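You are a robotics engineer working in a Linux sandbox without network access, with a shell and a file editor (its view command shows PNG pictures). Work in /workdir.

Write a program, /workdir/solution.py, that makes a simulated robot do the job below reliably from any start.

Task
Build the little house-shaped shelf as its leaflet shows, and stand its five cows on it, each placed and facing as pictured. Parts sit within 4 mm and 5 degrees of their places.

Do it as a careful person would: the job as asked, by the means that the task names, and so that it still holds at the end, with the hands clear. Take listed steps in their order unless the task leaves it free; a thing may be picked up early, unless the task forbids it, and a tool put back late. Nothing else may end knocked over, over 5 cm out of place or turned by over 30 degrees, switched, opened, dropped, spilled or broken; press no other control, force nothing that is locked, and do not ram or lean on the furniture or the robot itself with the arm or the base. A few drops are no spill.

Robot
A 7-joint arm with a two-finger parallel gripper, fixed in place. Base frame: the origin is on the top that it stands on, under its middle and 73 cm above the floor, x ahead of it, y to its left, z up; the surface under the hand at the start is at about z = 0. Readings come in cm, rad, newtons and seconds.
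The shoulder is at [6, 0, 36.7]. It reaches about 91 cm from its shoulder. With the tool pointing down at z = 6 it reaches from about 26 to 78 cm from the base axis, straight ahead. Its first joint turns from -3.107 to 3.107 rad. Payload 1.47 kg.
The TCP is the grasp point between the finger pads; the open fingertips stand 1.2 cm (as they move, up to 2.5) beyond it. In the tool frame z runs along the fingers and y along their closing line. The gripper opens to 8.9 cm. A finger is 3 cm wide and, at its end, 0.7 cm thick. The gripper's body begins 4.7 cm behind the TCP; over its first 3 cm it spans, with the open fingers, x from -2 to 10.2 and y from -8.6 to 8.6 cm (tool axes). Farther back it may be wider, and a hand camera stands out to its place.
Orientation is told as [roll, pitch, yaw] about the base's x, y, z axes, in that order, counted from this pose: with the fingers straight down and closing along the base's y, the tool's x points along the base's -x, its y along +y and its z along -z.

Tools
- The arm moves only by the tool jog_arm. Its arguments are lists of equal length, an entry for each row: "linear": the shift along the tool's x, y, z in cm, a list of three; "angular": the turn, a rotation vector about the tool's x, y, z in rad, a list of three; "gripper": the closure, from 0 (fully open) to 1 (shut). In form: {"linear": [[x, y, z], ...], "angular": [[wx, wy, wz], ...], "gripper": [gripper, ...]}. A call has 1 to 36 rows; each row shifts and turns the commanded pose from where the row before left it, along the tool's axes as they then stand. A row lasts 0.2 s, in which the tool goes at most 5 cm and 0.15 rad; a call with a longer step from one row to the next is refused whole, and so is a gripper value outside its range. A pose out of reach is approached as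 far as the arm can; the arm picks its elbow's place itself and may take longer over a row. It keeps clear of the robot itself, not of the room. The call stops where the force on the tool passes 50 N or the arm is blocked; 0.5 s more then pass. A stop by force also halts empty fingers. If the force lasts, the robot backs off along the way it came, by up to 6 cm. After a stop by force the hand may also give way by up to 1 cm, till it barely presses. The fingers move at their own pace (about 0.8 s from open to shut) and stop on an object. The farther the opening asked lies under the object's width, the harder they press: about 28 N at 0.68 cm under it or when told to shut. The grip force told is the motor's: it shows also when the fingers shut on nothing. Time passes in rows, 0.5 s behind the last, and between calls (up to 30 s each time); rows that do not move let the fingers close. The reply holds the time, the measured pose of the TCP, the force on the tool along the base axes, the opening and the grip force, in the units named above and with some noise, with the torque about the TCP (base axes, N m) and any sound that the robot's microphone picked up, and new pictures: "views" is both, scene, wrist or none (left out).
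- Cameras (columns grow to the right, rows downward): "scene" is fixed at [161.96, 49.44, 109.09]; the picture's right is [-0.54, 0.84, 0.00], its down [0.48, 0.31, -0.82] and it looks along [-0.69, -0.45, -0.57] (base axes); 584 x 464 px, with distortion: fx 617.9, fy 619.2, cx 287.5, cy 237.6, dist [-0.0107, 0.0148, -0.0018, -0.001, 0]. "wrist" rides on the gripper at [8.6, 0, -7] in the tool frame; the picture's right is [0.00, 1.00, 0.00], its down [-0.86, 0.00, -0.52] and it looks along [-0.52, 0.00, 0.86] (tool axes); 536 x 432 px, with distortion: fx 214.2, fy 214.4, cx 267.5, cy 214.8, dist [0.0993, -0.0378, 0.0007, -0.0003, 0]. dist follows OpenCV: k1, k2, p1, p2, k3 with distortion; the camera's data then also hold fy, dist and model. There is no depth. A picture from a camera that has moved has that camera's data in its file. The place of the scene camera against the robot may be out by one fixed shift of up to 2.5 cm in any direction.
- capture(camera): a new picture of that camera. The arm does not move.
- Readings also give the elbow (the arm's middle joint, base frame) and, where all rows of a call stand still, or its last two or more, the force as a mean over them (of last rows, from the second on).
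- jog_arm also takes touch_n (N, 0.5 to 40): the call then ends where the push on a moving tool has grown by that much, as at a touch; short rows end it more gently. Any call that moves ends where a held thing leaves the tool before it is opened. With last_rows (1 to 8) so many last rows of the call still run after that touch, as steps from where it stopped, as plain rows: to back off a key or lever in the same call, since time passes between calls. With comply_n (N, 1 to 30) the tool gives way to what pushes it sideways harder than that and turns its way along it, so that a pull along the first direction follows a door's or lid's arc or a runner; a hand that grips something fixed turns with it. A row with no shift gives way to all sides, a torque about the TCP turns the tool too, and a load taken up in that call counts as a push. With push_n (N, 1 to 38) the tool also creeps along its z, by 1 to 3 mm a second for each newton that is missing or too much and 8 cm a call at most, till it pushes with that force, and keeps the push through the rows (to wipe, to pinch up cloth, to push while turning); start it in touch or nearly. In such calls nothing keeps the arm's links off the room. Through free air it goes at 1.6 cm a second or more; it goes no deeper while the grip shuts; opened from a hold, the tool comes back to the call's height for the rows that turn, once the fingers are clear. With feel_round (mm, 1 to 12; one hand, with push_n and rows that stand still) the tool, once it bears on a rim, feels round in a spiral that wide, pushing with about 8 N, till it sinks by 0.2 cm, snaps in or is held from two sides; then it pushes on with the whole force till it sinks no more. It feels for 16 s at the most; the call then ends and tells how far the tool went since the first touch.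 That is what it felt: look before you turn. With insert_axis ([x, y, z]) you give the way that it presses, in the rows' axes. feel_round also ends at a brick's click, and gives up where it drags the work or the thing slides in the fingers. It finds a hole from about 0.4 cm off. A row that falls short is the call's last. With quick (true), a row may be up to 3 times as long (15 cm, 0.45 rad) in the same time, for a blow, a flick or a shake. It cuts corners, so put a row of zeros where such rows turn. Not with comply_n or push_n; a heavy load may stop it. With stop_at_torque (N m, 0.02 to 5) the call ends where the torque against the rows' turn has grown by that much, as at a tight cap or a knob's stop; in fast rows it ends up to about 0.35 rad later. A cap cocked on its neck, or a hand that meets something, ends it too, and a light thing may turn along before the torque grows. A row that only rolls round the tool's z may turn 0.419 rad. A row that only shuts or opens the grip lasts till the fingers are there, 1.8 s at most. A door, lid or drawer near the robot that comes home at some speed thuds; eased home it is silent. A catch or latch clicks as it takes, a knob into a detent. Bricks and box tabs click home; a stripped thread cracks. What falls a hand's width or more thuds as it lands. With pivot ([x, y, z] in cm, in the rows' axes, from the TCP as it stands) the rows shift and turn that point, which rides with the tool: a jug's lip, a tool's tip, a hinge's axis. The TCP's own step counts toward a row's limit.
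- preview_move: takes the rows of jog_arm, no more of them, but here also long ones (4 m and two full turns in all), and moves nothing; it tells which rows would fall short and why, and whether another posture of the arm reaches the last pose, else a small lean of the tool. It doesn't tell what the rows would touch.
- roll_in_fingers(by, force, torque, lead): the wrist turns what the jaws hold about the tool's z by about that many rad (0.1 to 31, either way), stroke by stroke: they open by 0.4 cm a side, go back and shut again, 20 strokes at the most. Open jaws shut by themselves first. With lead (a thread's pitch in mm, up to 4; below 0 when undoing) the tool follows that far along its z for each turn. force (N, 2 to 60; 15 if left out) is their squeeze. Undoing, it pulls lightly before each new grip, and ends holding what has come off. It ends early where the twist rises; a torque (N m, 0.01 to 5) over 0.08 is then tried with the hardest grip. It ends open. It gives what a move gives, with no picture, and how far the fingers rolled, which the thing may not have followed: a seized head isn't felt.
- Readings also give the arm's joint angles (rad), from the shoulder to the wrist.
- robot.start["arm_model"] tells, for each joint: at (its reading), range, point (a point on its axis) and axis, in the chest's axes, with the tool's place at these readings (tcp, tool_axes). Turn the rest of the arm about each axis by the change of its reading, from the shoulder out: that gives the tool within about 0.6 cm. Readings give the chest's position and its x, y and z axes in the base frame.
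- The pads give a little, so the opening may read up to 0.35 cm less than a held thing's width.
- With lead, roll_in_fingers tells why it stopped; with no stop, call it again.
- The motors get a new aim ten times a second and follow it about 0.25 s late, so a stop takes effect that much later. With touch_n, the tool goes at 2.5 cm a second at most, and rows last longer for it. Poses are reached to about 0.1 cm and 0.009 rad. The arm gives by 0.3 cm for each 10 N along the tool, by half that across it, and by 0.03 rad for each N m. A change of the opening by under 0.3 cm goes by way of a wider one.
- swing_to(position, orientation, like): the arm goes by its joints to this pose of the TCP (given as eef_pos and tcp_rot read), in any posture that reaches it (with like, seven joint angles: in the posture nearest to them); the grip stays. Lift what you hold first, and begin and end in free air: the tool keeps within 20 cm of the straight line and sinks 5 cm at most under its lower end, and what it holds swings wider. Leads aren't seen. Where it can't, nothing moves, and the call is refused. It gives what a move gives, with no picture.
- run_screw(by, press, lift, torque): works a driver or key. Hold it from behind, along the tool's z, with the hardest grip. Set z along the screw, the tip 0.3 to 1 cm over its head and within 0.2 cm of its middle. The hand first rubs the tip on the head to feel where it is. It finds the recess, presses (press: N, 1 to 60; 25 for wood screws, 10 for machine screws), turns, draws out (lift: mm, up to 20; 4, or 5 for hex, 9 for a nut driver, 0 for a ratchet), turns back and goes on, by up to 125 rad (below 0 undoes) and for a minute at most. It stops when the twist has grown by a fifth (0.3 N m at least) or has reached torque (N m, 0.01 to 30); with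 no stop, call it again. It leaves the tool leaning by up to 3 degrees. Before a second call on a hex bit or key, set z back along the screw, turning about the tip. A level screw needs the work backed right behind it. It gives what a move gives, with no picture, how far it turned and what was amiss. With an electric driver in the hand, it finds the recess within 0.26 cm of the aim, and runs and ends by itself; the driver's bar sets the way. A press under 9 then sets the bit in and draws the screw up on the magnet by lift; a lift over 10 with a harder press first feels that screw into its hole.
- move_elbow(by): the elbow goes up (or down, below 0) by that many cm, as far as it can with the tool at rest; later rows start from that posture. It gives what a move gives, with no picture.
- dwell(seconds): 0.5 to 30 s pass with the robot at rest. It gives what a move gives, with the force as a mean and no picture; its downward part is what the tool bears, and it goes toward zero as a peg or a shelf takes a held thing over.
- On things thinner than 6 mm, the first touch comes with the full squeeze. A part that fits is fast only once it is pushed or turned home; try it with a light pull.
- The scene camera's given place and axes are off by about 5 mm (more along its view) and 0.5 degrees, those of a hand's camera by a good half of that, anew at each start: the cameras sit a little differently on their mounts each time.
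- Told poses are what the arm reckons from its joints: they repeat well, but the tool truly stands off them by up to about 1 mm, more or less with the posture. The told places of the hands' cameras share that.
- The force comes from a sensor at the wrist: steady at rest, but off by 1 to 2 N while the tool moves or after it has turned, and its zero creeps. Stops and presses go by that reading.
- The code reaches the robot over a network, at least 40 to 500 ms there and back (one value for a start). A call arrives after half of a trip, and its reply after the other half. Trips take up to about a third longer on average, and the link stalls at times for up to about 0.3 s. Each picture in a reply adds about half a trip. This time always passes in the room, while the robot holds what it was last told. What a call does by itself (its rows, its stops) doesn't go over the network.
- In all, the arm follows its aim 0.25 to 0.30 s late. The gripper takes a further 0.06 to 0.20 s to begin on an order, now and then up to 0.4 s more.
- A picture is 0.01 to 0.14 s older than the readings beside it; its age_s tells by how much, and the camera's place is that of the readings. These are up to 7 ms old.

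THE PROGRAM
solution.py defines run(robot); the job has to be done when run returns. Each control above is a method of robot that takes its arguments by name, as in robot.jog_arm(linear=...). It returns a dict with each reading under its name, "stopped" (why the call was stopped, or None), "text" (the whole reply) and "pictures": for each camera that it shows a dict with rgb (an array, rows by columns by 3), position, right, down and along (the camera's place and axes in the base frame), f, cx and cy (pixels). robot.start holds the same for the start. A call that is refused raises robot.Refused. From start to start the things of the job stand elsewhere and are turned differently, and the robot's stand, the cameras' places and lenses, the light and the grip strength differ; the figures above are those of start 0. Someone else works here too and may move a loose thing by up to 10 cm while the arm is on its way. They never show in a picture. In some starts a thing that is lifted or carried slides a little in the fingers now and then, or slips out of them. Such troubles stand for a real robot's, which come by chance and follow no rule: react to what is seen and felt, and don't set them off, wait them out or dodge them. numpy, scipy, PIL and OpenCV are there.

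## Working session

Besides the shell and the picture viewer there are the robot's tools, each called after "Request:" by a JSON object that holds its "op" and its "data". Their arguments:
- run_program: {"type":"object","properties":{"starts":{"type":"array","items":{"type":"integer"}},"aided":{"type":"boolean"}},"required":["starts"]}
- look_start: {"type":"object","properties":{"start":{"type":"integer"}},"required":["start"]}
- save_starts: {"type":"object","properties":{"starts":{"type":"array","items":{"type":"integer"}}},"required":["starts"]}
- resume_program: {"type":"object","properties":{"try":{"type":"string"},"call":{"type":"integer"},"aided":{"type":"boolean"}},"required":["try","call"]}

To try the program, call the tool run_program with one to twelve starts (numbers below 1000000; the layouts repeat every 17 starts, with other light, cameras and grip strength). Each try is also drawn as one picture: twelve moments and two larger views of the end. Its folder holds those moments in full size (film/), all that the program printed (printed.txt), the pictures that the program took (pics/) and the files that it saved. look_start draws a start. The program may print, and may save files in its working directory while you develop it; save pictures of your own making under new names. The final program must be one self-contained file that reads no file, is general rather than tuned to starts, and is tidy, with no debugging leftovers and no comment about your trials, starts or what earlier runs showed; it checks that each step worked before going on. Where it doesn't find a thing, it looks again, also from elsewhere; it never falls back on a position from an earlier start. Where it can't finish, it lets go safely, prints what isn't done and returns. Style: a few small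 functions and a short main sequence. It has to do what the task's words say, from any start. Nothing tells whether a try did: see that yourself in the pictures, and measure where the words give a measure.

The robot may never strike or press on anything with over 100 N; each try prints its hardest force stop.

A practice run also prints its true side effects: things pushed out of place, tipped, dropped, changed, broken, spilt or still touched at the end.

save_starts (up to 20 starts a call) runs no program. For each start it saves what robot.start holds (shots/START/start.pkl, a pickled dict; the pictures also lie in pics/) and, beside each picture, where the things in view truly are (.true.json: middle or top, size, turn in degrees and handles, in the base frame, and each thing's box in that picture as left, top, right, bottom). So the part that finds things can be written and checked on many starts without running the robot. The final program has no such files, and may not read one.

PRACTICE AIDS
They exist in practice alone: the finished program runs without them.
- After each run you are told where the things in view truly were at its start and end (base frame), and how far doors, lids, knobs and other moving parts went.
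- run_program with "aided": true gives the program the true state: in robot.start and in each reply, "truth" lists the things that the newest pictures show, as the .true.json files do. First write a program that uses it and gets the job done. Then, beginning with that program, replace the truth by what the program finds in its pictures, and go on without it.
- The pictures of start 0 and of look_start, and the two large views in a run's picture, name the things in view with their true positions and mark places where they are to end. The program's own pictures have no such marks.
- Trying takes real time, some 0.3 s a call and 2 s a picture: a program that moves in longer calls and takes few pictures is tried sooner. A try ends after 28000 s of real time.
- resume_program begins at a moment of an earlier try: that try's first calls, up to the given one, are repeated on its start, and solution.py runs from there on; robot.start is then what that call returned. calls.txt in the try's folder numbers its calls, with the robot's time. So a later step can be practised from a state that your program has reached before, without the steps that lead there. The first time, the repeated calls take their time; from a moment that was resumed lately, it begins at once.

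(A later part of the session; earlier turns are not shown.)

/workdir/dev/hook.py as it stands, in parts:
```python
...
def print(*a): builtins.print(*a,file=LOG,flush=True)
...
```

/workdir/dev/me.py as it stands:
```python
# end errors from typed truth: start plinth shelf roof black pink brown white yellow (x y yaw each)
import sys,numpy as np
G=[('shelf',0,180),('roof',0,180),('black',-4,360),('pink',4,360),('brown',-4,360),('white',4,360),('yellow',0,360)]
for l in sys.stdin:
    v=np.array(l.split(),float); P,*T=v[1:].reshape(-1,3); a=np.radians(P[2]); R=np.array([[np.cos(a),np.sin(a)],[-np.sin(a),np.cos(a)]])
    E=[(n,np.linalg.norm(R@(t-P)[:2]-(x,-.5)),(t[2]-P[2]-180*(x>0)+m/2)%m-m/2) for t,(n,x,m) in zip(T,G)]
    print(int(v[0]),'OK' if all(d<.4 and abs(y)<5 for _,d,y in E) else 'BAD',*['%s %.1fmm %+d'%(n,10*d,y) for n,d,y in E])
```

Request:
{"op": "run_program", "data": {"starts": [157,158,159,160,161,162,163,164,165,166,167,168]}}

```text
start 157: the program ran to its end; ended at 1232 s after 629 calls; force stops 0; side effects: none; picture: runs/028_start157/film.png
truly, at the start (base frame, cm): green plinth middle [49.0, -25.3, 1.1], turned -178.0 degrees; grooved side board middle [81.9, -17.7, 1.7], turned 84.0 degrees; grooved side board middle [73.0, -16.8, 1.7], turned 84.0 degrees; pointed back slat middle [31.1, -24.4, 1.3], turned 174.0 degrees; pointed back slat middle [24.4, -23.7, 1.3], turned 174.0 degrees; pointed back slat middle [17.7, -23.1, 1.3], turned 174.0 degrees; sliding shelf board middle [42.1, -5.7, 0.5], turned 31.0 degrees; slotted top board middle [78.0, -34.3, 0.5], turned 177.0 degrees; gable roof middle [18.9, -48.6, 5.6], turned 90.0 degrees; little black cow middle [45.7, -34.8, 2.4], turned 91.0 degrees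; little pink cow middle [64.1, -36.5, 2.4], turned 94.0 degrees; little brown cow middle [59.1, -13.2, 2.4], turned -13.0 degrees; little white cow middle [55.2, -37.6, 2.4], turned 91.0 degrees; little yellow cow middle [39.1, -37.4, 2.4], turned -174.0 degrees; pine batten frame middle [24.4, -23.4, 0.5], turned 174.0 degrees; pine batten frame middle [77.4, -17.1, 0.5], turned 174.0 degrees
truly, at the end (base frame, cm): green plinth middle [49.0, -25.3, 1.1], turned -178.0 degrees; grooved side board middle [40.2, -25.2, 9.4], turned 2.0 degrees; grooved side board middle [57.8, -24.6, 9.4], turned -178.0 degrees; pointed back slat middle [43.9, -28.5, 9.3], turned 2.0 degrees; pointed back slat middle [54.3, -28.1, 9.3], turned 2.0 degrees; pointed back slat middle [49.1, -28.3, 9.3], turned 2.0 degrees; sliding shelf board middle [48.9, -24.9, 9.1], turned -178.0 degrees; slotted top board middle [49.0, -24.9, 16.5], turned -178.0 degrees; gable roof middle [49.0, -24.9, 22.6], turned 2.0 degrees; little black cow middle [52.9, -24.5, 4.6], turned -180.0 degrees; little pink cow middle [45.0, -25.0, 4.6], turned 1.0 degrees; little brown cow middle [52.9, -24.7, 12.0], turned -177.0 degrees; little white cow middle [45.1, -25.1, 12.0], turned -1.0 degrees; little yellow cow middle [49.2, -24.9, 19.4], turned -179.0 degrees; pine batten frame middle [77.4, -17.0, 0.5], turned 174.0 degrees; pine batten frame middle [24.4, -23.4, 0.5], turned 174.0 degrees

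start 158: the program ran to its end; ended at 1376 s after 641 calls; force stops 0; side effects: none; picture: runs/028_start158/film.png
truly, at the start (base frame, cm): green plinth middle [40.8, -29.1, 1.1], turned -175.0 degrees; grooved side board middle [71.2, -25.9, 1.7], turned 107.0 degrees; grooved side board middle [62.6, -28.5, 1.7], turned 107.0 degrees; pointed back slat middle [18.9, -21.6, 1.3], turned -169.0 degrees; pointed back slat middle [12.3, -22.9, 1.3], turned -169.0 degrees; pointed back slat middle [5.7, -24.1, 1.3], turned -169.0 degrees; sliding shelf board middle [39.0, -12.4, 0.5], turned -40.0 degrees; slotted top board middle [62.2, -46.2, 0.5], turned 175.0 degrees; gable roof middle [8.4, -42.4, 5.6], turned 179.0 degrees; little black cow middle [35.8, -46.1, 2.4], turned -92.0 degrees; little pink cow middle [44.6, -42.1, 2.4], turned 16.0 degrees; little brown cow middle [27.6, -41.4, 2.4], turned 108.0 degrees; little white cow middle [34.9, -39.3, 2.4], turned -5.0 degrees; little yellow cow middle [53.5, -13.6, 2.4], turned -62.0 degrees; pine batten frame middle [66.9, -27.0, 0.5], turned -163.0 degrees
truly, at the end (base frame, cm): green plinth middle [40.8, -29.1, 1.1], turned -175.0 degrees; grooved side board middle [32.0, -29.3, 9.4], turned 5.0 degrees; grooved side board middle [49.6, -27.9, 9.4], turned -175.0 degrees; pointed back slat middle [35.9, -32.5, 9.3], turned 5.0 degrees; pointed back slat middle [46.3, -31.6, 9.3], turned 5.0 degrees; sliding shelf board middle [40.8, -28.6, 9.1], turned 4.0 degrees; slotted top board middle [40.8, -28.6, 16.5], turned 5.0 degrees; gable roof middle [40.8, -28.6, 22.6], turned -175.0 degrees; little black cow middle [44.7, -28.2, 4.6], turned -174.0 degrees; little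 pink cow middle [36.9, -29.0, 4.6], turned 5.0 degrees; little brown cow middle [44.7, -28.4, 12.0], turned -175.0 degrees; little white cow middle [37.0, -28.8, 12.0], turned 5.0 degrees; little yellow cow middle [40.8, -28.5, 19.4], turned -175.0 degrees; pine batten frame middle [12.4, -22.5, 0.5], turned -169.0 degrees
Setback: the black cow is not where it was

start 159: the program ran to its end; ended at 1305 s after 606 calls; force stops 0; side effects: none; picture: runs/028_start159/film.png
truly, at the start (base frame, cm): green plinth middle [34.9, -27.7, 1.1], turned 176.0 degrees; grooved side board middle [64.2, -22.9, 1.7], turned 82.0 degrees; grooved side board middle [55.3, -21.6, 1.7], turned 82.0 degrees; pointed back slat middle [17.4, -22.0, 1.3], turned 177.0 degrees; pointed back slat middle [10.7, -21.6, 1.3], turned 177.0 degrees; pointed back slat middle [4.0, -21.2, 1.3], turned 177.0 degrees; sliding shelf board middle [32.3, -11.4, 0.5], turned 151.0 degrees; slotted top board middle [65.0, -40.8, 0.5], turned 180.0 degrees; gable roof middle [8.5, -42.5, 5.6], turned -180.0 degrees; little black cow middle [63.9, -55.3, 2.4], turned -4.0 degrees; little pink cow middle [46.2, -37.8, 2.4], turned 99.0 degrees; little brown cow middle [2.5, -49.4, 2.4], turned -151.0 degrees; little white cow middle [31.4, -41.4, 2.4], turned 6.0 degrees; little yellow cow middle [45.7, -44.8, 2.4], turned 147.0 degrees; pine batten frame middle [59.8, -22.1, 0.5], turned 172.0 degrees
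truly, at the end (base frame, cm): green plinth middle [34.9, -27.7, 1.1], turned 176.0 degrees; grooved side board middle [26.1, -26.7, 9.4], turned -4.0 degrees; grooved side board middle [43.7, -27.8, 9.4], turned 176.0 degrees; pointed back slat middle [39.9, -31.0, 9.3], turned -4.0 degrees; pointed back slat middle [29.5, -30.3, 9.3], turned -4.0 degrees; pointed back slat middle [34.7, -30.7, 9.3], turned -4.0 degrees; sliding shelf board middle [34.9, -27.3, 9.1], turned 176.0 degrees; slotted top board middle [34.9, -27.2, 16.5], turned 176.0 degrees; gable roof middle [34.9, -27.2, 22.6], turned 176.0 degrees; little black cow middle [38.8, -27.7, 4.6], turned 175.0 degrees; little pink cow middle [30.9, -27.0, 4.6], turned -4.0 degrees; little brown cow middle [38.9, -27.6, 12.0], turned 176.0 degrees; little white cow middle [31.0, -27.1, 12.0], turned -4.0 degrees; little yellow cow middle [34.9, -27.4, 19.4], turned 176.0 degrees; pine batten frame middle [59.8, -22.1, 0.5], turned 172.0 degrees; pine batten frame middle [10.3, -21.2, 0.5], turned 177.0 degrees
Setback: the shelf board is not where it was

start 160: the program ran to its end; ended at 1816 s after 827 calls; force stops 0; side effects: none; picture: runs/028_start160/film.png
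truly, at the start (base frame, cm): green plinth middle [28.6, -31.0, 1.1], turned -94.0 degrees; grooved side board middle [26.6, -4.1, 1.7], turned 174.0 degrees; grooved side board middle [25.7, -13.1, 1.7], turned 174.0 degrees; pointed back slat middle [28.4, -49.5, 1.3], turned -106.0 degrees; pointed back slat middle [26.5, -56.0, 1.3], turned -106.0 degrees; pointed back slat middle [24.6, -62.4, 1.3], turned -106.0 degrees; sliding shelf board middle [12.7, -32.0, 0.5], turned 74.0 degrees; slotted top board middle [42.3, -6.0, 0.5], turned -94.0 degrees; gable roof middle [42.6, -60.5, 5.6], turned -89.0 degrees; little black cow middle [40.4, -32.4, 2.4], turned 36.0 degrees; little pink cow middle [40.1, -20.7, 2.4], turned 8.0 degrees; little brown cow middle [54.2, -55.2, 2.4], turned 57.0 degrees; little white cow middle [50.7, 0.5, 2.4], turned -62.0 degrees; little yellow cow middle [21.8, 8.4, 2.4], turned -170.0 degrees; pine batten frame middle [26.2, -55.9, 0.5], turned -106.0 degrees; cow shelf leaflet middle [58.1, -29.1, 13.3], turned -90.0 degrees
truly, at the end (base frame, cm): green plinth middle [28.6, -31.0, 1.1], turned -94.0 degrees; grooved side board middle [27.5, -39.7, 9.4], turned 86.0 degrees; grooved side board middle [28.8, -22.2, 9.4], turned -94.0 degrees; pointed back slat middle [32.0, -26.0, 9.3], turned 86.0 degrees; pointed back slat middle [31.2, -36.4, 9.3], turned 86.0 degrees; pointed back slat middle [31.6, -31.2, 9.3], turned 86.0 degrees; sliding shelf board middle [28.2, -31.0, 9.1], turned 86.0 degrees; slotted top board middle [28.2, -31.0, 16.5], turned -94.0 degrees; gable roof middle [28.2, -30.9, 22.6], turned 86.0 degrees; little black cow middle [28.5, -26.6, 4.6], turned -92.0 degrees; little pink cow middle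 [27.8, -35.0, 4.6], turned 85.0 degrees; little brown cow middle [28.5, -26.9, 12.0], turned -94.0 degrees; little white cow middle [27.9, -35.0, 12.0], turned 87.0 degrees; little yellow cow middle [28.2, -30.8, 19.4], turned -94.0 degrees; pine batten frame middle [26.2, -55.9, 0.5], turned -106.0 degrees; pine batten frame middle [25.9, -8.6, 0.5], turned -96.0 degrees
Setback: the part slipped out of the fingers
Setback: the part slipped out of the fingers
Setback: the part slipped out of the fingers
Setback: the arm falls short
Setback: the arm falls short

start 161: the program ran to its end; ended at 1349 s after 645 calls; force stops 0; side effects: none; picture: runs/028_start161/film.png
truly, at the start (base frame, cm): green plinth middle [37.1, -28.4, 1.1], turned 173.0 degrees; grooved side board middle [67.2, -28.2, 1.7], turned 104.0 degrees; grooved side board middle [58.4, -30.4, 1.7], turned 104.0 degrees; pointed back slat middle [17.7, -26.8, 1.3], turned -180.0 degrees; pointed back slat middle [11.0, -26.8, 1.3], turned -180.0 degrees; pointed back slat middle [4.3, -26.8, 1.3], turned -180.0 degrees; sliding shelf board middle [41.3, -14.0, 0.5], turned 155.0 degrees; slotted top board middle [64.6, -45.0, 0.5], turned 1.0 degrees; gable roof middle [5.8, -40.7, 5.6], turned 179.0 degrees; little black cow middle [27.7, -43.5, 2.4], turned 107.0 degrees; little pink cow middle [49.7, -41.8, 2.4], turned 104.0 degrees; little brown cow middle [8.2, -48.9, 2.4], turned 133.0 degrees; little white cow middle [20.1, -14.6, 2.4], turned -3.0 degrees; little yellow cow middle [37.1, -44.8, 2.4], turned 101.0 degrees; pine batten frame middle [62.8, -29.1, 0.5], turned -166.0 degrees; pine batten frame middle [11.0, -26.5, 0.5], turned -180.0 degrees
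truly, at the end (base frame, cm): green plinth middle [37.0, -28.5, 1.1], turned 173.0 degrees; grooved side board middle [28.3, -26.9, 9.4], turned -7.0 degrees; grooved side board middle [45.8, -29.1, 9.4], turned 173.0 degrees; pointed back slat middle [41.8, -32.1, 9.3], turned -7.0 degrees; pointed back slat middle [31.5, -30.8, 9.3], turned -7.0 degrees; pointed back slat middle [36.7, -31.4, 9.3], turned -7.0 degrees; sliding shelf board middle [37.0, -28.1, 9.1], turned -7.0 degrees; slotted top board middle [37.1, -28.1, 16.5], turned 173.0 degrees; gable roof middle [37.1, -28.1, 22.6], turned -7.0 degrees; little black cow middle [41.0, -28.6, 4.6], turned 174.0 degrees; little pink cow middle [33.2, -27.6, 4.6], turned -6.0 degrees; little brown cow middle [41.0, -28.6, 12.0], turned 172.0 degrees; little white cow middle [33.3, -27.3, 12.0], turned -4.0 degrees; little yellow cow middle [37.1, -28.1, 19.4], turned 173.0 degrees; pine batten frame middle [62.8, -29.1, 0.5], turned -166.0 degrees
Setback: the pink cow is not where it was

start 162: the program ran to its end; ended at 1433 s after 675 calls; force stops 0; side effects: none; picture: runs/028_start162/film.png
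truly, at the start (base frame, cm): green plinth middle [31.1, -39.4, 1.1], turned -91.0 degrees; grooved side board middle [26.1, -7.8, 1.7], turned 180.0 degrees; grooved side board middle [26.1, -16.8, 1.7], turned 180.0 degrees; pointed back slat middle [19.9, -58.9, 1.3], turned -108.0 degrees; pointed back slat middle [17.8, -65.3, 1.3], turned -108.0 degrees; pointed back slat middle [15.7, -71.6, 1.3], turned -108.0 degrees; sliding shelf board middle [19.9, -41.5, 0.5], turned -92.0 degrees; slotted top board middle [46.6, -9.1, 0.5], turned 89.0 degrees; gable roof middle [42.9, -72.6, 5.6], turned 105.0 degrees; little black cow middle [39.8, -46.9, 2.4], turned -106.0 degrees; little pink cow middle [36.0, -24.0, 2.4], turned -162.0 degrees; little brown cow middle [38.5, -56.2, 2.4], turned -14.0 degrees; little white cow middle [44.9, -38.4, 2.4], turned 75.0 degrees; little yellow cow middle [11.4, -31.4, 2.4], turned -124.0 degrees; cow shelf leaflet middle [60.9, -39.5, 13.3], turned -90.0 degrees; pine batten frame middle [17.5, -65.2, 0.5], turned -108.0 degrees
truly, at the end (base frame, cm): green plinth middle [31.1, -39.4, 1.1], turned -91.0 degrees; grooved side board middle [30.5, -48.3, 9.4], turned 89.0 degrees; grooved side board middle [30.7, -30.7, 9.4], turned -91.0 degrees; pointed back slat middle [34.1, -34.3, 9.3], turned 89.0 degrees; pointed back slat middle [33.9, -44.7, 9.3], turned 89.0 degrees; pointed back slat middle [34.3, -39.5, 9.3], turned 89.0 degrees; sliding shelf board middle [30.6, -39.5, 9.1], turned 89.0 degrees; slotted top board middle [30.6, -39.5, 16.5], turned -91.0 degrees; gable roof middle [30.6, -39.5, 22.6], turned -91.0 degrees; little black cow middle [30.7, -35.3, 4.6], turned -90.0 degrees; little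 pink cow middle [30.6, -43.5, 4.6], turned 91.0 degrees; little brown cow middle [30.6, -35.4, 12.0], turned -91.0 degrees; little white cow middle [30.7, -43.4, 12.0], turned 91.0 degrees; little yellow cow middle [30.7, -39.6, 19.4], turned -90.0 degrees; pine batten frame middle [17.4, -65.4, 0.5], turned -108.0 degrees

start 163: the program ran to its end; ended at 1177 s after 536 calls; force stops 0; side effects: none; picture: runs/028_start163/film.png
truly, at the start (base frame, cm): green plinth middle [39.0, -24.0, 1.1], turned 177.0 degrees; grooved side board middle [69.8, -17.1, 1.7], turned 101.0 degrees; grooved side board middle [61.0, -18.9, 1.7], turned 101.0 degrees; pointed back slat middle [22.8, -21.8, 1.3], turned -180.0 degrees; pointed back slat middle [16.1, -21.8, 1.3], turned -180.0 degrees; pointed back slat middle [9.4, -21.8, 1.3], turned -180.0 degrees; sliding shelf board middle [38.9, -4.2, 0.5], turned -81.0 degrees; slotted top board middle [72.8, -35.1, 0.5], turned -171.0 degrees; gable roof middle [5.6, -38.4, 5.6], turned 1.0 degrees; little black cow middle [29.1, -10.5, 2.4], turned -163.0 degrees; little pink cow middle [67.8, -49.4, 2.4], turned 120.0 degrees; little brown cow middle [25.5, -39.9, 2.4], turned -72.0 degrees; little white cow middle [35.4, -37.5, 2.4], turned 175.0 degrees; little yellow cow middle [55.4, -38.0, 2.4], turned 109.0 degrees; pine batten frame middle [65.3, -17.8, 0.5], turned -169.0 degrees; pine batten frame middle [16.1, -21.5, 0.5], turned -180.0 degrees
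truly, at the end (base frame, cm): green plinth middle [39.1, -24.0, 1.1], turned 177.0 degrees; grooved side board middle [30.3, -23.1, 9.4], turned -3.0 degrees; grooved side board middle [47.9, -24.0, 9.4], turned 177.0 degrees; pointed back slat middle [44.1, -27.3, 9.3], turned -3.0 degrees; pointed back slat middle [33.7, -26.7, 9.3], turned -3.0 degrees; pointed back slat middle [39.0, -27.0, 9.3], turned -3.0 degrees; sliding shelf board middle [39.1, -23.7, 9.1], turned 177.0 degrees; slotted top board middle [39.1, -23.6, 16.5], turned -3.0 degrees; gable roof middle [39.2, -23.5, 22.6], turned -3.0 degrees; little black cow middle [43.1, -23.8, 4.6], turned 175.0 degrees; little pink cow middle [35.1, -23.3, 4.6], turned -2.0 degrees; little brown cow middle [43.1, -23.8, 12.0], turned 178.0 degrees; little white cow middle [35.1, -23.4, 12.0], turned -4.0 degrees; little yellow cow middle [39.1, -23.7, 19.4], turned 177.0 degrees; pine batten frame middle [16.4, -21.4, 0.5], turned -180.0 degrees

start 164: the program ran to its end; ended at 1554 s after 692 calls; force stops 0; side effects: none; picture: runs/028_start164/film.png
truly, at the start (base frame, cm): green plinth middle [40.2, 29.3, 1.1], turned 10.0 degrees; grooved side board middle [11.8, 28.7, 1.7], turned -95.0 degrees; grooved side board middle [20.8, 27.9, 1.7], turned -95.0 degrees; pointed back slat middle [60.8, 23.4, 1.3], turned -7.0 degrees; pointed back slat middle [67.5, 22.6, 1.3], turned -7.0 degrees; pointed back slat middle [74.1, 21.7, 1.3], turned -7.0 degrees; sliding shelf board middle [43.3, 8.4, 0.5], turned 42.0 degrees; slotted top board middle [-1.3, 28.0, 0.5], turned 90.0 degrees; gable roof middle [66.2, 45.5, 5.6], turned -3.0 degrees; little black cow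 middle [41.4, 42.5, 2.4], turned -63.0 degrees; little pink cow middle [26.4, 45.6, 2.4], turned -71.0 degrees; little brown cow middle [50.2, 41.0, 2.4], turned -109.0 degrees; little white cow middle [33.4, 40.8, 2.4], turned 98.0 degrees; little yellow cow middle [33.7, 47.5, 2.4], turned 24.0 degrees
truly, at the end (base frame, cm): green plinth middle [40.2, 29.3, 1.1], turned 10.0 degrees; grooved side board middle [31.7, 27.3, 9.4], turned 10.0 degrees; grooved side board middle [49.0, 30.3, 9.4], turned -170.0 degrees; pointed back slat middle [34.6, 31.3, 9.3], turned -170.0 degrees; pointed back slat middle [44.9, 33.1, 9.3], turned -170.0 degrees; pointed back slat middle [39.7, 32.2, 9.3], turned -170.0 degrees; sliding shelf board middle [40.3, 28.9, 9.1], turned -170.0 degrees; slotted top board middle [40.4, 28.8, 16.5], turned 10.0 degrees; gable roof middle [40.3, 28.8, 22.6], turned -170.0 degrees; little black cow middle [36.4, 28.1, 4.6], turned 10.0 degrees; little pink cow middle [44.2, 29.4, 4.6], turned -169.0 degrees; little brown cow middle [36.5, 28.0, 12.0], turned 9.0 degrees; little white cow middle [44.2, 29.5, 12.0], turned -173.0 degrees; little yellow cow middle [40.4, 28.8, 19.4], turned 10.0 degrees; pine batten frame middle [68.0, 22.1, 0.5], turned -7.0 degrees
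Setback: the top board is not where it was
Setback: the top board is not where it was
Setback: the top board is not where it was

start 165: the program ran to its end; ended at 1798 s after 902 calls; force stops 0; side effects: none; picture: runs/028_start165/film.png
truly, at the start (base frame, cm): green plinth middle [49.1, -31.8, 1.1], turned 179.0 degrees; grooved side board middle [81.8, -22.3, 1.7], turned 90.0 degrees; grooved side board middle [72.8, -22.3, 1.7], turned 90.0 degrees; pointed back slat middle [31.8, -23.4, 1.3], turned 164.0 degrees; pointed back slat middle [25.4, -21.6, 1.3], turned 164.0 degrees; pointed back slat middle [18.9, -19.8, 1.3], turned 164.0 degrees; sliding shelf board middle [55.5, -20.3, 0.5], turned 179.0 degrees; slotted top board middle [76.2, -40.5, 0.5], turned 154.0 degrees; gable roof middle [19.0, -53.8, 5.6], turned -84.0 degrees; little black cow middle [26.8, -42.8, 2.4], turned 89.0 degrees; little pink cow middle [60.4, -42.5, 2.4], turned 90.0 degrees; little brown cow middle [45.9, -11.7, 2.4], turned -125.0 degrees; little white cow middle [54.3, -41.6, 2.4], turned 143.0 degrees; little yellow cow middle [32.8, -37.2, 2.4], turned -77.0 degrees; pine batten frame middle [25.4, -21.3, 0.5], turned 164.0 degrees
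truly, at the end (base frame, cm): green plinth middle [49.1, -31.8, 1.1], turned 179.0 degrees; grooved side board middle [40.3, -31.2, 9.4], turned -1.0 degrees; grooved side board middle [57.9, -31.5, 9.4], turned 179.0 degrees; pointed back slat middle [54.2, -34.9, 9.3], turned -1.0 degrees; pointed back slat middle [43.8, -34.7, 9.3], turned -1.0 degrees; pointed back slat middle [49.0, -34.8, 9.3], turned -1.0 degrees; sliding shelf board middle [49.0, -31.4, 9.1], turned 179.0 degrees; slotted top board middle [49.0, -31.3, 16.5], turned -1.0 degrees; gable roof middle [49.1, -31.3, 22.6], turned -1.0 degrees; little black cow middle [53.1, -31.2, 4.6], turned 179.0 degrees; little pink cow middle [45.2, -31.2, 4.6], turned 0.0 degrees; little brown cow middle [53.0, -31.4, 12.0], turned 179.0 degrees; little white cow middle [45.0, -31.4, 12.0], turned 1.0 degrees; little yellow cow middle [48.9, -31.2, 19.4], turned 180.0 degrees; pine batten frame middle [25.4, -21.3, 0.5], turned 164.0 degrees
Setback: the part slipped out of the fingers
Setback: the part slipped out of the fingers
Setback: the part slipped out of the fingers
Setback: the white cow is not where it was
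Setback: the part slipped out of the fingers
Setback: the part slipped out of the fingers

start 166: the program ran to its end; ended at 1344 s after 592 calls; force stops 0; side effects: none; picture: runs/028_start166/film.png
truly, at the start (base frame, cm): green plinth middle [41.6, -6.2, 1.1], turned -134.0 degrees; grooved side board middle [23.6, 9.0, 1.7], turned -128.0 degrees; grooved side board middle [30.6, 3.4, 1.7], turned -128.0 degrees; pointed back slat middle [52.9, -29.7, 1.3], turned -30.0 degrees; pointed back slat middle [58.7, -33.0, 1.3], turned -30.0 degrees; pointed back slat middle [64.6, -36.3, 1.3], turned -30.0 degrees; sliding shelf board middle [44.7, -19.2, 0.5], turned 56.0 degrees; slotted top board middle [40.5, 17.5, 0.5], turned -49.0 degrees; gable roof middle [78.0, -16.1, 5.6], turned 129.0 degrees; little black cow middle [63.0, 1.9, 2.4], turned -119.0 degrees; little pink cow middle [53.8, -9.4, 2.4], turned 163.0 degrees; little brown cow middle [63.3, -5.8, 2.4], turned -130.0 degrees; little white cow middle [46.7, 27.8, 2.4], turned 153.0 degrees; little yellow cow middle [55.7, 5.8, 2.4], turned 153.0 degrees; pine batten frame middle [27.0, 6.1, 0.5], turned -38.0 degrees; cow shelf leaflet middle [71.0, 15.1, 13.3], turned -45.0 degrees
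truly, at the end (base frame, cm): green plinth middle [41.7, -6.2, 1.1], turned -134.0 degrees; grooved side board middle [35.2, -12.2, 9.4], turned 46.0 degrees; grooved side board middle [47.5, 0.4, 9.4], turned -134.0 degrees; pointed back slat middle [47.4, -4.5, 9.3], turned 46.0 degrees; pointed back slat middle [40.2, -12.0, 9.3], turned 46.0 degrees; pointed back slat middle [43.8, -8.3, 9.3], turned 46.0 degrees; sliding shelf board middle [41.3, -5.9, 9.1], turned 45.0 degrees; slotted top board middle [41.4, -5.9, 16.5], turned 46.0 degrees; gable roof middle [41.4, -5.9, 22.6], turned -134.0 degrees; little black cow middle [44.0, -3.0, 4.6], turned -133.0 degrees; little pink cow middle [38.5, -8.6, 4.6], turned 48.0 degrees; little brown cow middle [44.2, -3.1, 12.0], turned -134.0 degrees; little white cow middle [38.6, -8.7, 12.0], turned 42.0 degrees; little yellow cow middle [41.4, -5.9, 19.4], turned -134.0 degrees; pine batten frame middle [27.0, 6.1, 0.5], turned -38.0 degrees

start 167: the program ran to its end; ended at 1429 s after 640 calls; force stops 0; side effects: none; picture: runs/028_start167/film.png
truly, at the start (base frame, cm): green plinth middle [38.8, -24.5, 1.1], turned -176.0 degrees; grooved side board middle [72.0, -20.8, 1.7], turned 76.0 degrees; grooved side board middle [63.3, -18.6, 1.7], turned 76.0 degrees; pointed back slat middle [18.6, -21.6, 1.3], turned -159.0 degrees; pointed back slat middle [12.3, -24.0, 1.3], turned -159.0 degrees; pointed back slat middle [6.0, -26.4, 1.3], turned -159.0 degrees; sliding shelf board middle [43.8, -11.8, 0.5], turned -160.0 degrees; slotted top board middle [66.3, -36.2, 0.5], turned 171.0 degrees; gable roof middle [12.2, -39.9, 5.6], turned 180.0 degrees; little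 black cow middle [28.0, -35.1, 2.4], turned 78.0 degrees; little pink cow middle [51.2, -39.2, 2.4], turned 98.0 degrees; little brown cow middle [29.5, -11.5, 2.4], turned 93.0 degrees; little white cow middle [37.4, -37.9, 2.4], turned 136.0 degrees; little yellow cow middle [44.2, -35.7, 2.4], turned 74.0 degrees; pine batten frame middle [67.7, -19.5, 0.5], turned 166.0 degrees
truly, at the end (base frame, cm): green plinth middle [38.8, -24.5, 1.1], turned -176.0 degrees; grooved side board middle [30.0, -24.6, 9.4], turned 3.0 degrees; grooved side board middle [47.6, -23.5, 9.4], turned -177.0 degrees; pointed back slat middle [44.2, -27.2, 9.3], turned 4.0 degrees; pointed back slat middle [33.8, -27.8, 9.3], turned 3.0 degrees; pointed back slat middle [39.0, -27.5, 9.3], turned 4.0 degrees; sliding shelf board middle [38.8, -24.1, 9.1], turned -177.0 degrees; slotted top board middle [38.8, -24.1, 16.5], turned -177.0 degrees; gable roof middle [38.8, -24.0, 22.6], turned 3.0 degrees; little black cow middle [42.6, -23.7, 4.6], turned -176.0 degrees; little pink cow middle [34.8, -24.3, 4.6], turned 3.0 degrees; little brown cow middle [42.8, -23.8, 12.0], turned -175.0 degrees; little white cow middle [34.8, -24.2, 12.0], turned 3.0 degrees; little yellow cow middle [38.9, -24.0, 19.4], turned -176.0 degrees
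Setback: the part slipped out of the fingers

start 168: the program ran to its end; ended at 1733 s after 723 calls; force stops 0; side effects: none; picture: runs/028_start168/film.png
truly, at the start (base frame, cm): green plinth middle [54.0, -32.4, 1.1], turned 175.0 degrees; grooved side board middle [82.3, -16.8, 1.7], turned 60.0 degrees; grooved side board middle [74.5, -12.3, 1.7], turned 60.0 degrees; pointed back slat middle [34.6, -20.9, 1.3], turned -178.0 degrees; pointed back slat middle [27.9, -21.1, 1.3], turned -178.0 degrees; pointed back slat middle [21.2, -21.3, 1.3], turned -178.0 degrees; sliding shelf board middle [57.6, -10.2, 0.5], turned 52.0 degrees; slotted top board middle [75.7, -43.5, 0.5], turned -175.0 degrees; gable roof middle [27.0, -41.8, 5.6], turned 174.0 degrees; little black cow middle [21.1, -52.1, 2.4], turned -102.0 degrees; little pink cow middle [84.1, -30.3, 2.4], turned 107.0 degrees; little brown cow middle [46.8, -45.0, 2.4], turned -26.0 degrees; little white cow middle [56.0, -44.6, 2.4], turned 97.0 degrees; little yellow cow middle [60.9, -42.4, 2.4], turned 95.0 degrees; pine batten frame middle [27.9, -20.8, 0.5], turned -178.0 degrees; starred arch middle [4.0, -31.0, 3.2], turned -90.0 degrees
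truly, at the end (base frame, cm): green plinth middle [54.0, -32.4, 1.1], turned 175.0 degrees; grooved side board middle [45.3, -31.1, 9.4], turned -5.0 degrees; grooved side board middle [62.8, -32.6, 9.4], turned 175.0 degrees; pointed back slat middle [58.9, -35.8, 9.3], turned -5.0 degrees; pointed back slat middle [48.6, -34.9, 9.3], turned -5.0 degrees; pointed back slat middle [53.8, -35.3, 9.3], turned -5.0 degrees; sliding shelf board middle [54.1, -31.9, 9.1], turned 175.0 degrees; slotted top board middle [54.1, -31.9, 16.5], turned 175.0 degrees; gable roof middle [54.1, -31.9, 22.6], turned 175.0 degrees; little black cow middle [58.0, -32.1, 4.6], turned 174.0 degrees; little pink cow middle [50.0, -31.4, 4.6], turned -3.0 degrees; little brown cow middle [58.0, -32.2, 12.0], turned 175.0 degrees; little white cow middle [49.9, -31.4, 12.0], turned -8.0 degrees; little yellow cow middle [54.1, -31.8, 19.4], turned 175.0 degrees; pine batten frame middle [78.8, -14.3, 0.5], turned 151.0 degrees; pine batten frame middle [27.9, -20.8, 0.5], turned -178.0 degrees
Setback: the part slipped out of the fingers
Setback: the shelf board is not where it was
```

```bash
cd /workdir; python dev/me.py <<E
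157 49.0 -25.3 -178 48.9 -24.9 -178 49.0 -24.9 2 52.9 -24.5 -180 45.0 -25.0 1 52.9 -24.7 -177 45.1 -25.1 -1 49.2 -24.9 -179
158 40.8 -29.1 -175 40.8 -28.6 4 40.8 -28.6 -175 44.7 -28.2 -174 36.9 -29.0 5 44.7 -28.4 -175 37.0 -28.8 5 40.8 -28.5 -175
159 34.9 -27.7 176 34.9 -27.3 176 34.9 -27.2 176 38.8 -27.7 175 30.9 -27.0 -4 38.9 -27.6 176 31.0 -27.1 -4 34.9 -27.4 176
160 28.6 -31.0 -94 28.2 -31.0 86 28.2 -30.9 86 28.5 -26.6 -92 27.8 -35.0 85 28.5 -26.9 -94 27.9 -35.0 87 28.2 -30.8 -94
161 37.0 -28.5 173 37.0 -28.1 -7 37.1 -28.1 -7 41.0 -28.6 174 33.2 -27.6 -6 41.0 -28.6 172 33.3 -27.3 -4 37.1 -28.1 173
162 31.1 -39.4 -91 30.6 -39.5 89 30.6 -39.5 -91 30.7 -35.3 -90 30.6 -43.5 91 30.6 -35.4 -91 30.7 -43.4 91 30.7 -39.6 -90
163 39.1 -24.0 177 39.1 -23.7 177 39.2 -23.5 -3 43.1 -23.8 175 35.1 -23.3 -2 43.1 -23.8 178 35.1 -23.4 -4 39.1 -23.7 177
164 40.2 29.3 10 40.3 28.9 -170 40.3 28.8 -170 36.4 28.1 10 44.2 29.4 -169 36.5 28.0 9 44.2 29.5 -173 40.4 28.8 10
165 49.1 -31.8 179 49.0 -31.4 179 49.1 -31.3 -1 53.1 -31.2 179 45.2 -31.2 0 53.0 -31.4 179 45.0 -31.4 1 48.9 -31.2 180
166 41.7 -6.2 -134 41.3 -5.9 45 41.4 -5.9 -134 44.0 -3.0 -133 38.5 -8.6 48 44.2 -3.1 -134 38.6 -8.7 42 41.4 -5.9 -134
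167 38.8 -24.5 -176 38.8 -24.1 -177 38.8 -24.0 3 42.6 -23.7 -176 34.8 -24.3 3 42.8 -23.8 -175 34.8 -24.2 3 38.9 -24.0 -176
168 54.0 -32.4 175 54.1 -31.9 175 54.1 -31.9 175 58.0 -32.1 174 50.0 -31.4 -3 58.0 -32.2 175 49.9 -31.4 -8 54.1 -31.8 175
E
for d in runs/028_*; do echo $d $(cat $d/printed.txt | wc -l); done; ls runs/028_start160 runs/028_start160/film; tail -5 runs/028_start160/calls.txt | cut -c1-200
```

```text
157 OK shelf 1.3mm +0 roof 1.0mm +0 black 1.8mm -2 pink 0.6mm -1 brown 0.9mm +1 white 2.0mm -3 yellow 2.4mm -1
158 OK shelf 0.4mm -1 roof 0.4mm +0 black 0.7mm +1 pink 1.4mm +0 brown 1.5mm +0 white 2.7mm +0 yellow 1.1mm +0
159 OK shelf 1.0mm +0 roof 0.3mm +0 black 2.5mm -1 pink 0.9mm +0 brown 1.2mm +0 white 1.9mm +0 yellow 2.0mm +0
160 OK shelf 1.0mm +0 roof 1.2mm +0 black 3.9mm +2 pink 0.5mm -1 brown 1.4mm +0 white 0.9mm +1 yellow 1.9mm +0
161 OK shelf 1.1mm +0 roof 1.0mm +0 black 1.1mm +1 pink 1.4mm +1 brown 1.1mm -1 white 3.0mm +3 yellow 1.0mm +0
162 OK shelf 1.1mm +0 roof 1.1mm +0 black 1.0mm +1 pink 1.3mm +2 brown 0.7mm +0 white 1.7mm +2 yellow 2.3mm +1
163 OK shelf 2.0mm +0 roof 0.7mm +0 black 0.9mm -2 pink 0.3mm +1 brown 0.9mm +1 white 1.1mm -1 yellow 2.0mm +0
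164 OK shelf 0.9mm +0 roof 0.2mm +0 black 0.5mm +0 pink 1.1mm +1 brown 1.9mm -1 white 0.3mm -3 yellow 1.1mm +0
165 OK shelf 1.5mm +0 roof 0.1mm +0 black 1.7mm +0 pink 1.0mm +1 brown 1.1mm +0 white 2.0mm +2 yellow 2.3mm +1
166 OK shelf 0.6mm -1 roof 0.8mm +0 black 1.2mm +1 pink 1.4mm +2 brown 1.5mm +0 white 0.5mm -4 yellow 0.8mm +0
167 OK shelf 1.0mm -1 roof 0.3mm -1 black 1.6mm +0 pink 0.3mm -1 brown 0.9mm +1 white 0.8mm -1 yellow 1.3mm +0
168 OK shelf 0.6mm +0 roof 0.6mm +0 black 1.5mm -1 pink 1.6mm +2 brown 0.6mm +0 white 2.2mm -3 yellow 1.2mm +0
runs/028_start157 0
runs/028_start158 1
runs/028_start159 1
runs/028_start160 5
runs/028_start161 1
runs/028_start162 0
runs/028_start163 0
runs/028_start164 3
runs/028_start165 6
runs/028_start166 0
runs/028_start167 1
runs/028_start168 2
runs/028_start160:
calls.txt
film
film.png
pics
printed.txt
solution.py

runs/028_start160/film:
00_0s.png
01_54s.png
02_123s.png
03_196s.png
04_306s.png
05_426s.png
06_653s.png
07_850s.png
08_1049s.png
09_1291s.png
10_1512s.png
11_1816s.png
811 1808.4 s jog_arm
812 1812.1 s jog_arm
813 1813.1 s jog_arm
814 1814.6 s swing_to
815 1815.6 s jog_arm
```

View /workdir/runs/028_start158/film.png

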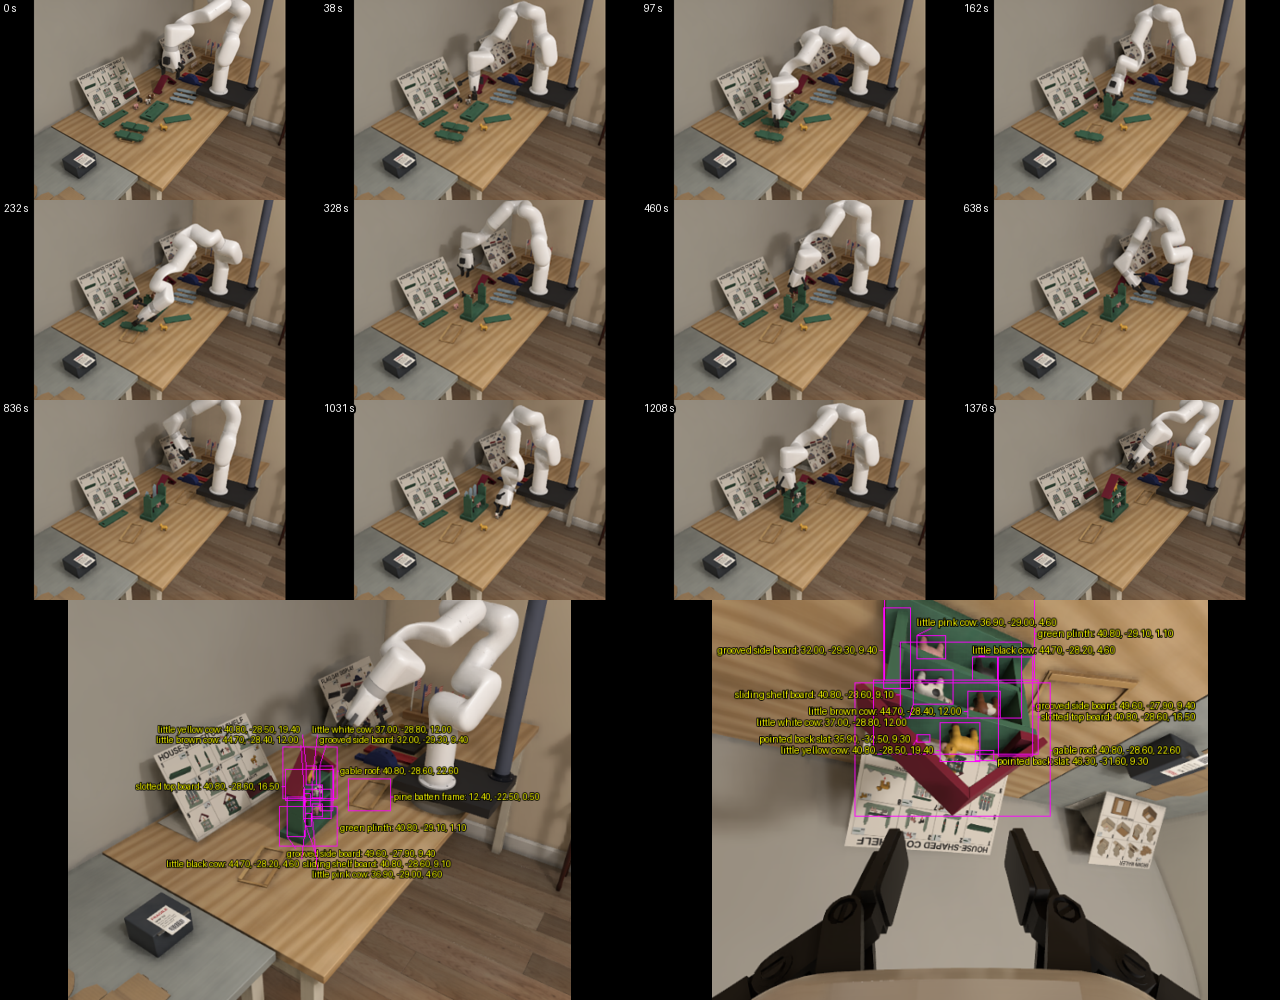

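```bash
cd /workdir; rm -f v/a.png; python - <<'E'
import glob,cv2,numpy as np
rows=[]
for s,idx in ((158,(-14,-9,-2)),(160,(-14,-3,-2))):
    fs=sorted(glob.glob(f'runs/028_start{s}/pics/*wrist*.png')+glob.glob(f'runs/028_start{s}/pics/*wrist*.jpg'))
    print(len(fs),[fs[i] for i in idx])
    rows.append(np.hstack([cv2.imread(fs[i])[::-1,::-1] for i in idx]))
cv2.imwrite('v/a.png',np.vstack(rows))
E
```

```text
129 ['runs/028_start158/pics/652_wrist.png', 'runs/028_start158/pics/668_wrist.png', 'runs/028_start158/pics/694_wrist.png']
156 ['runs/028_start160/pics/838_wrist.png', 'runs/028_start160/pics/884_wrist.png', 'runs/028_start160/pics/886_wrist.png']
```

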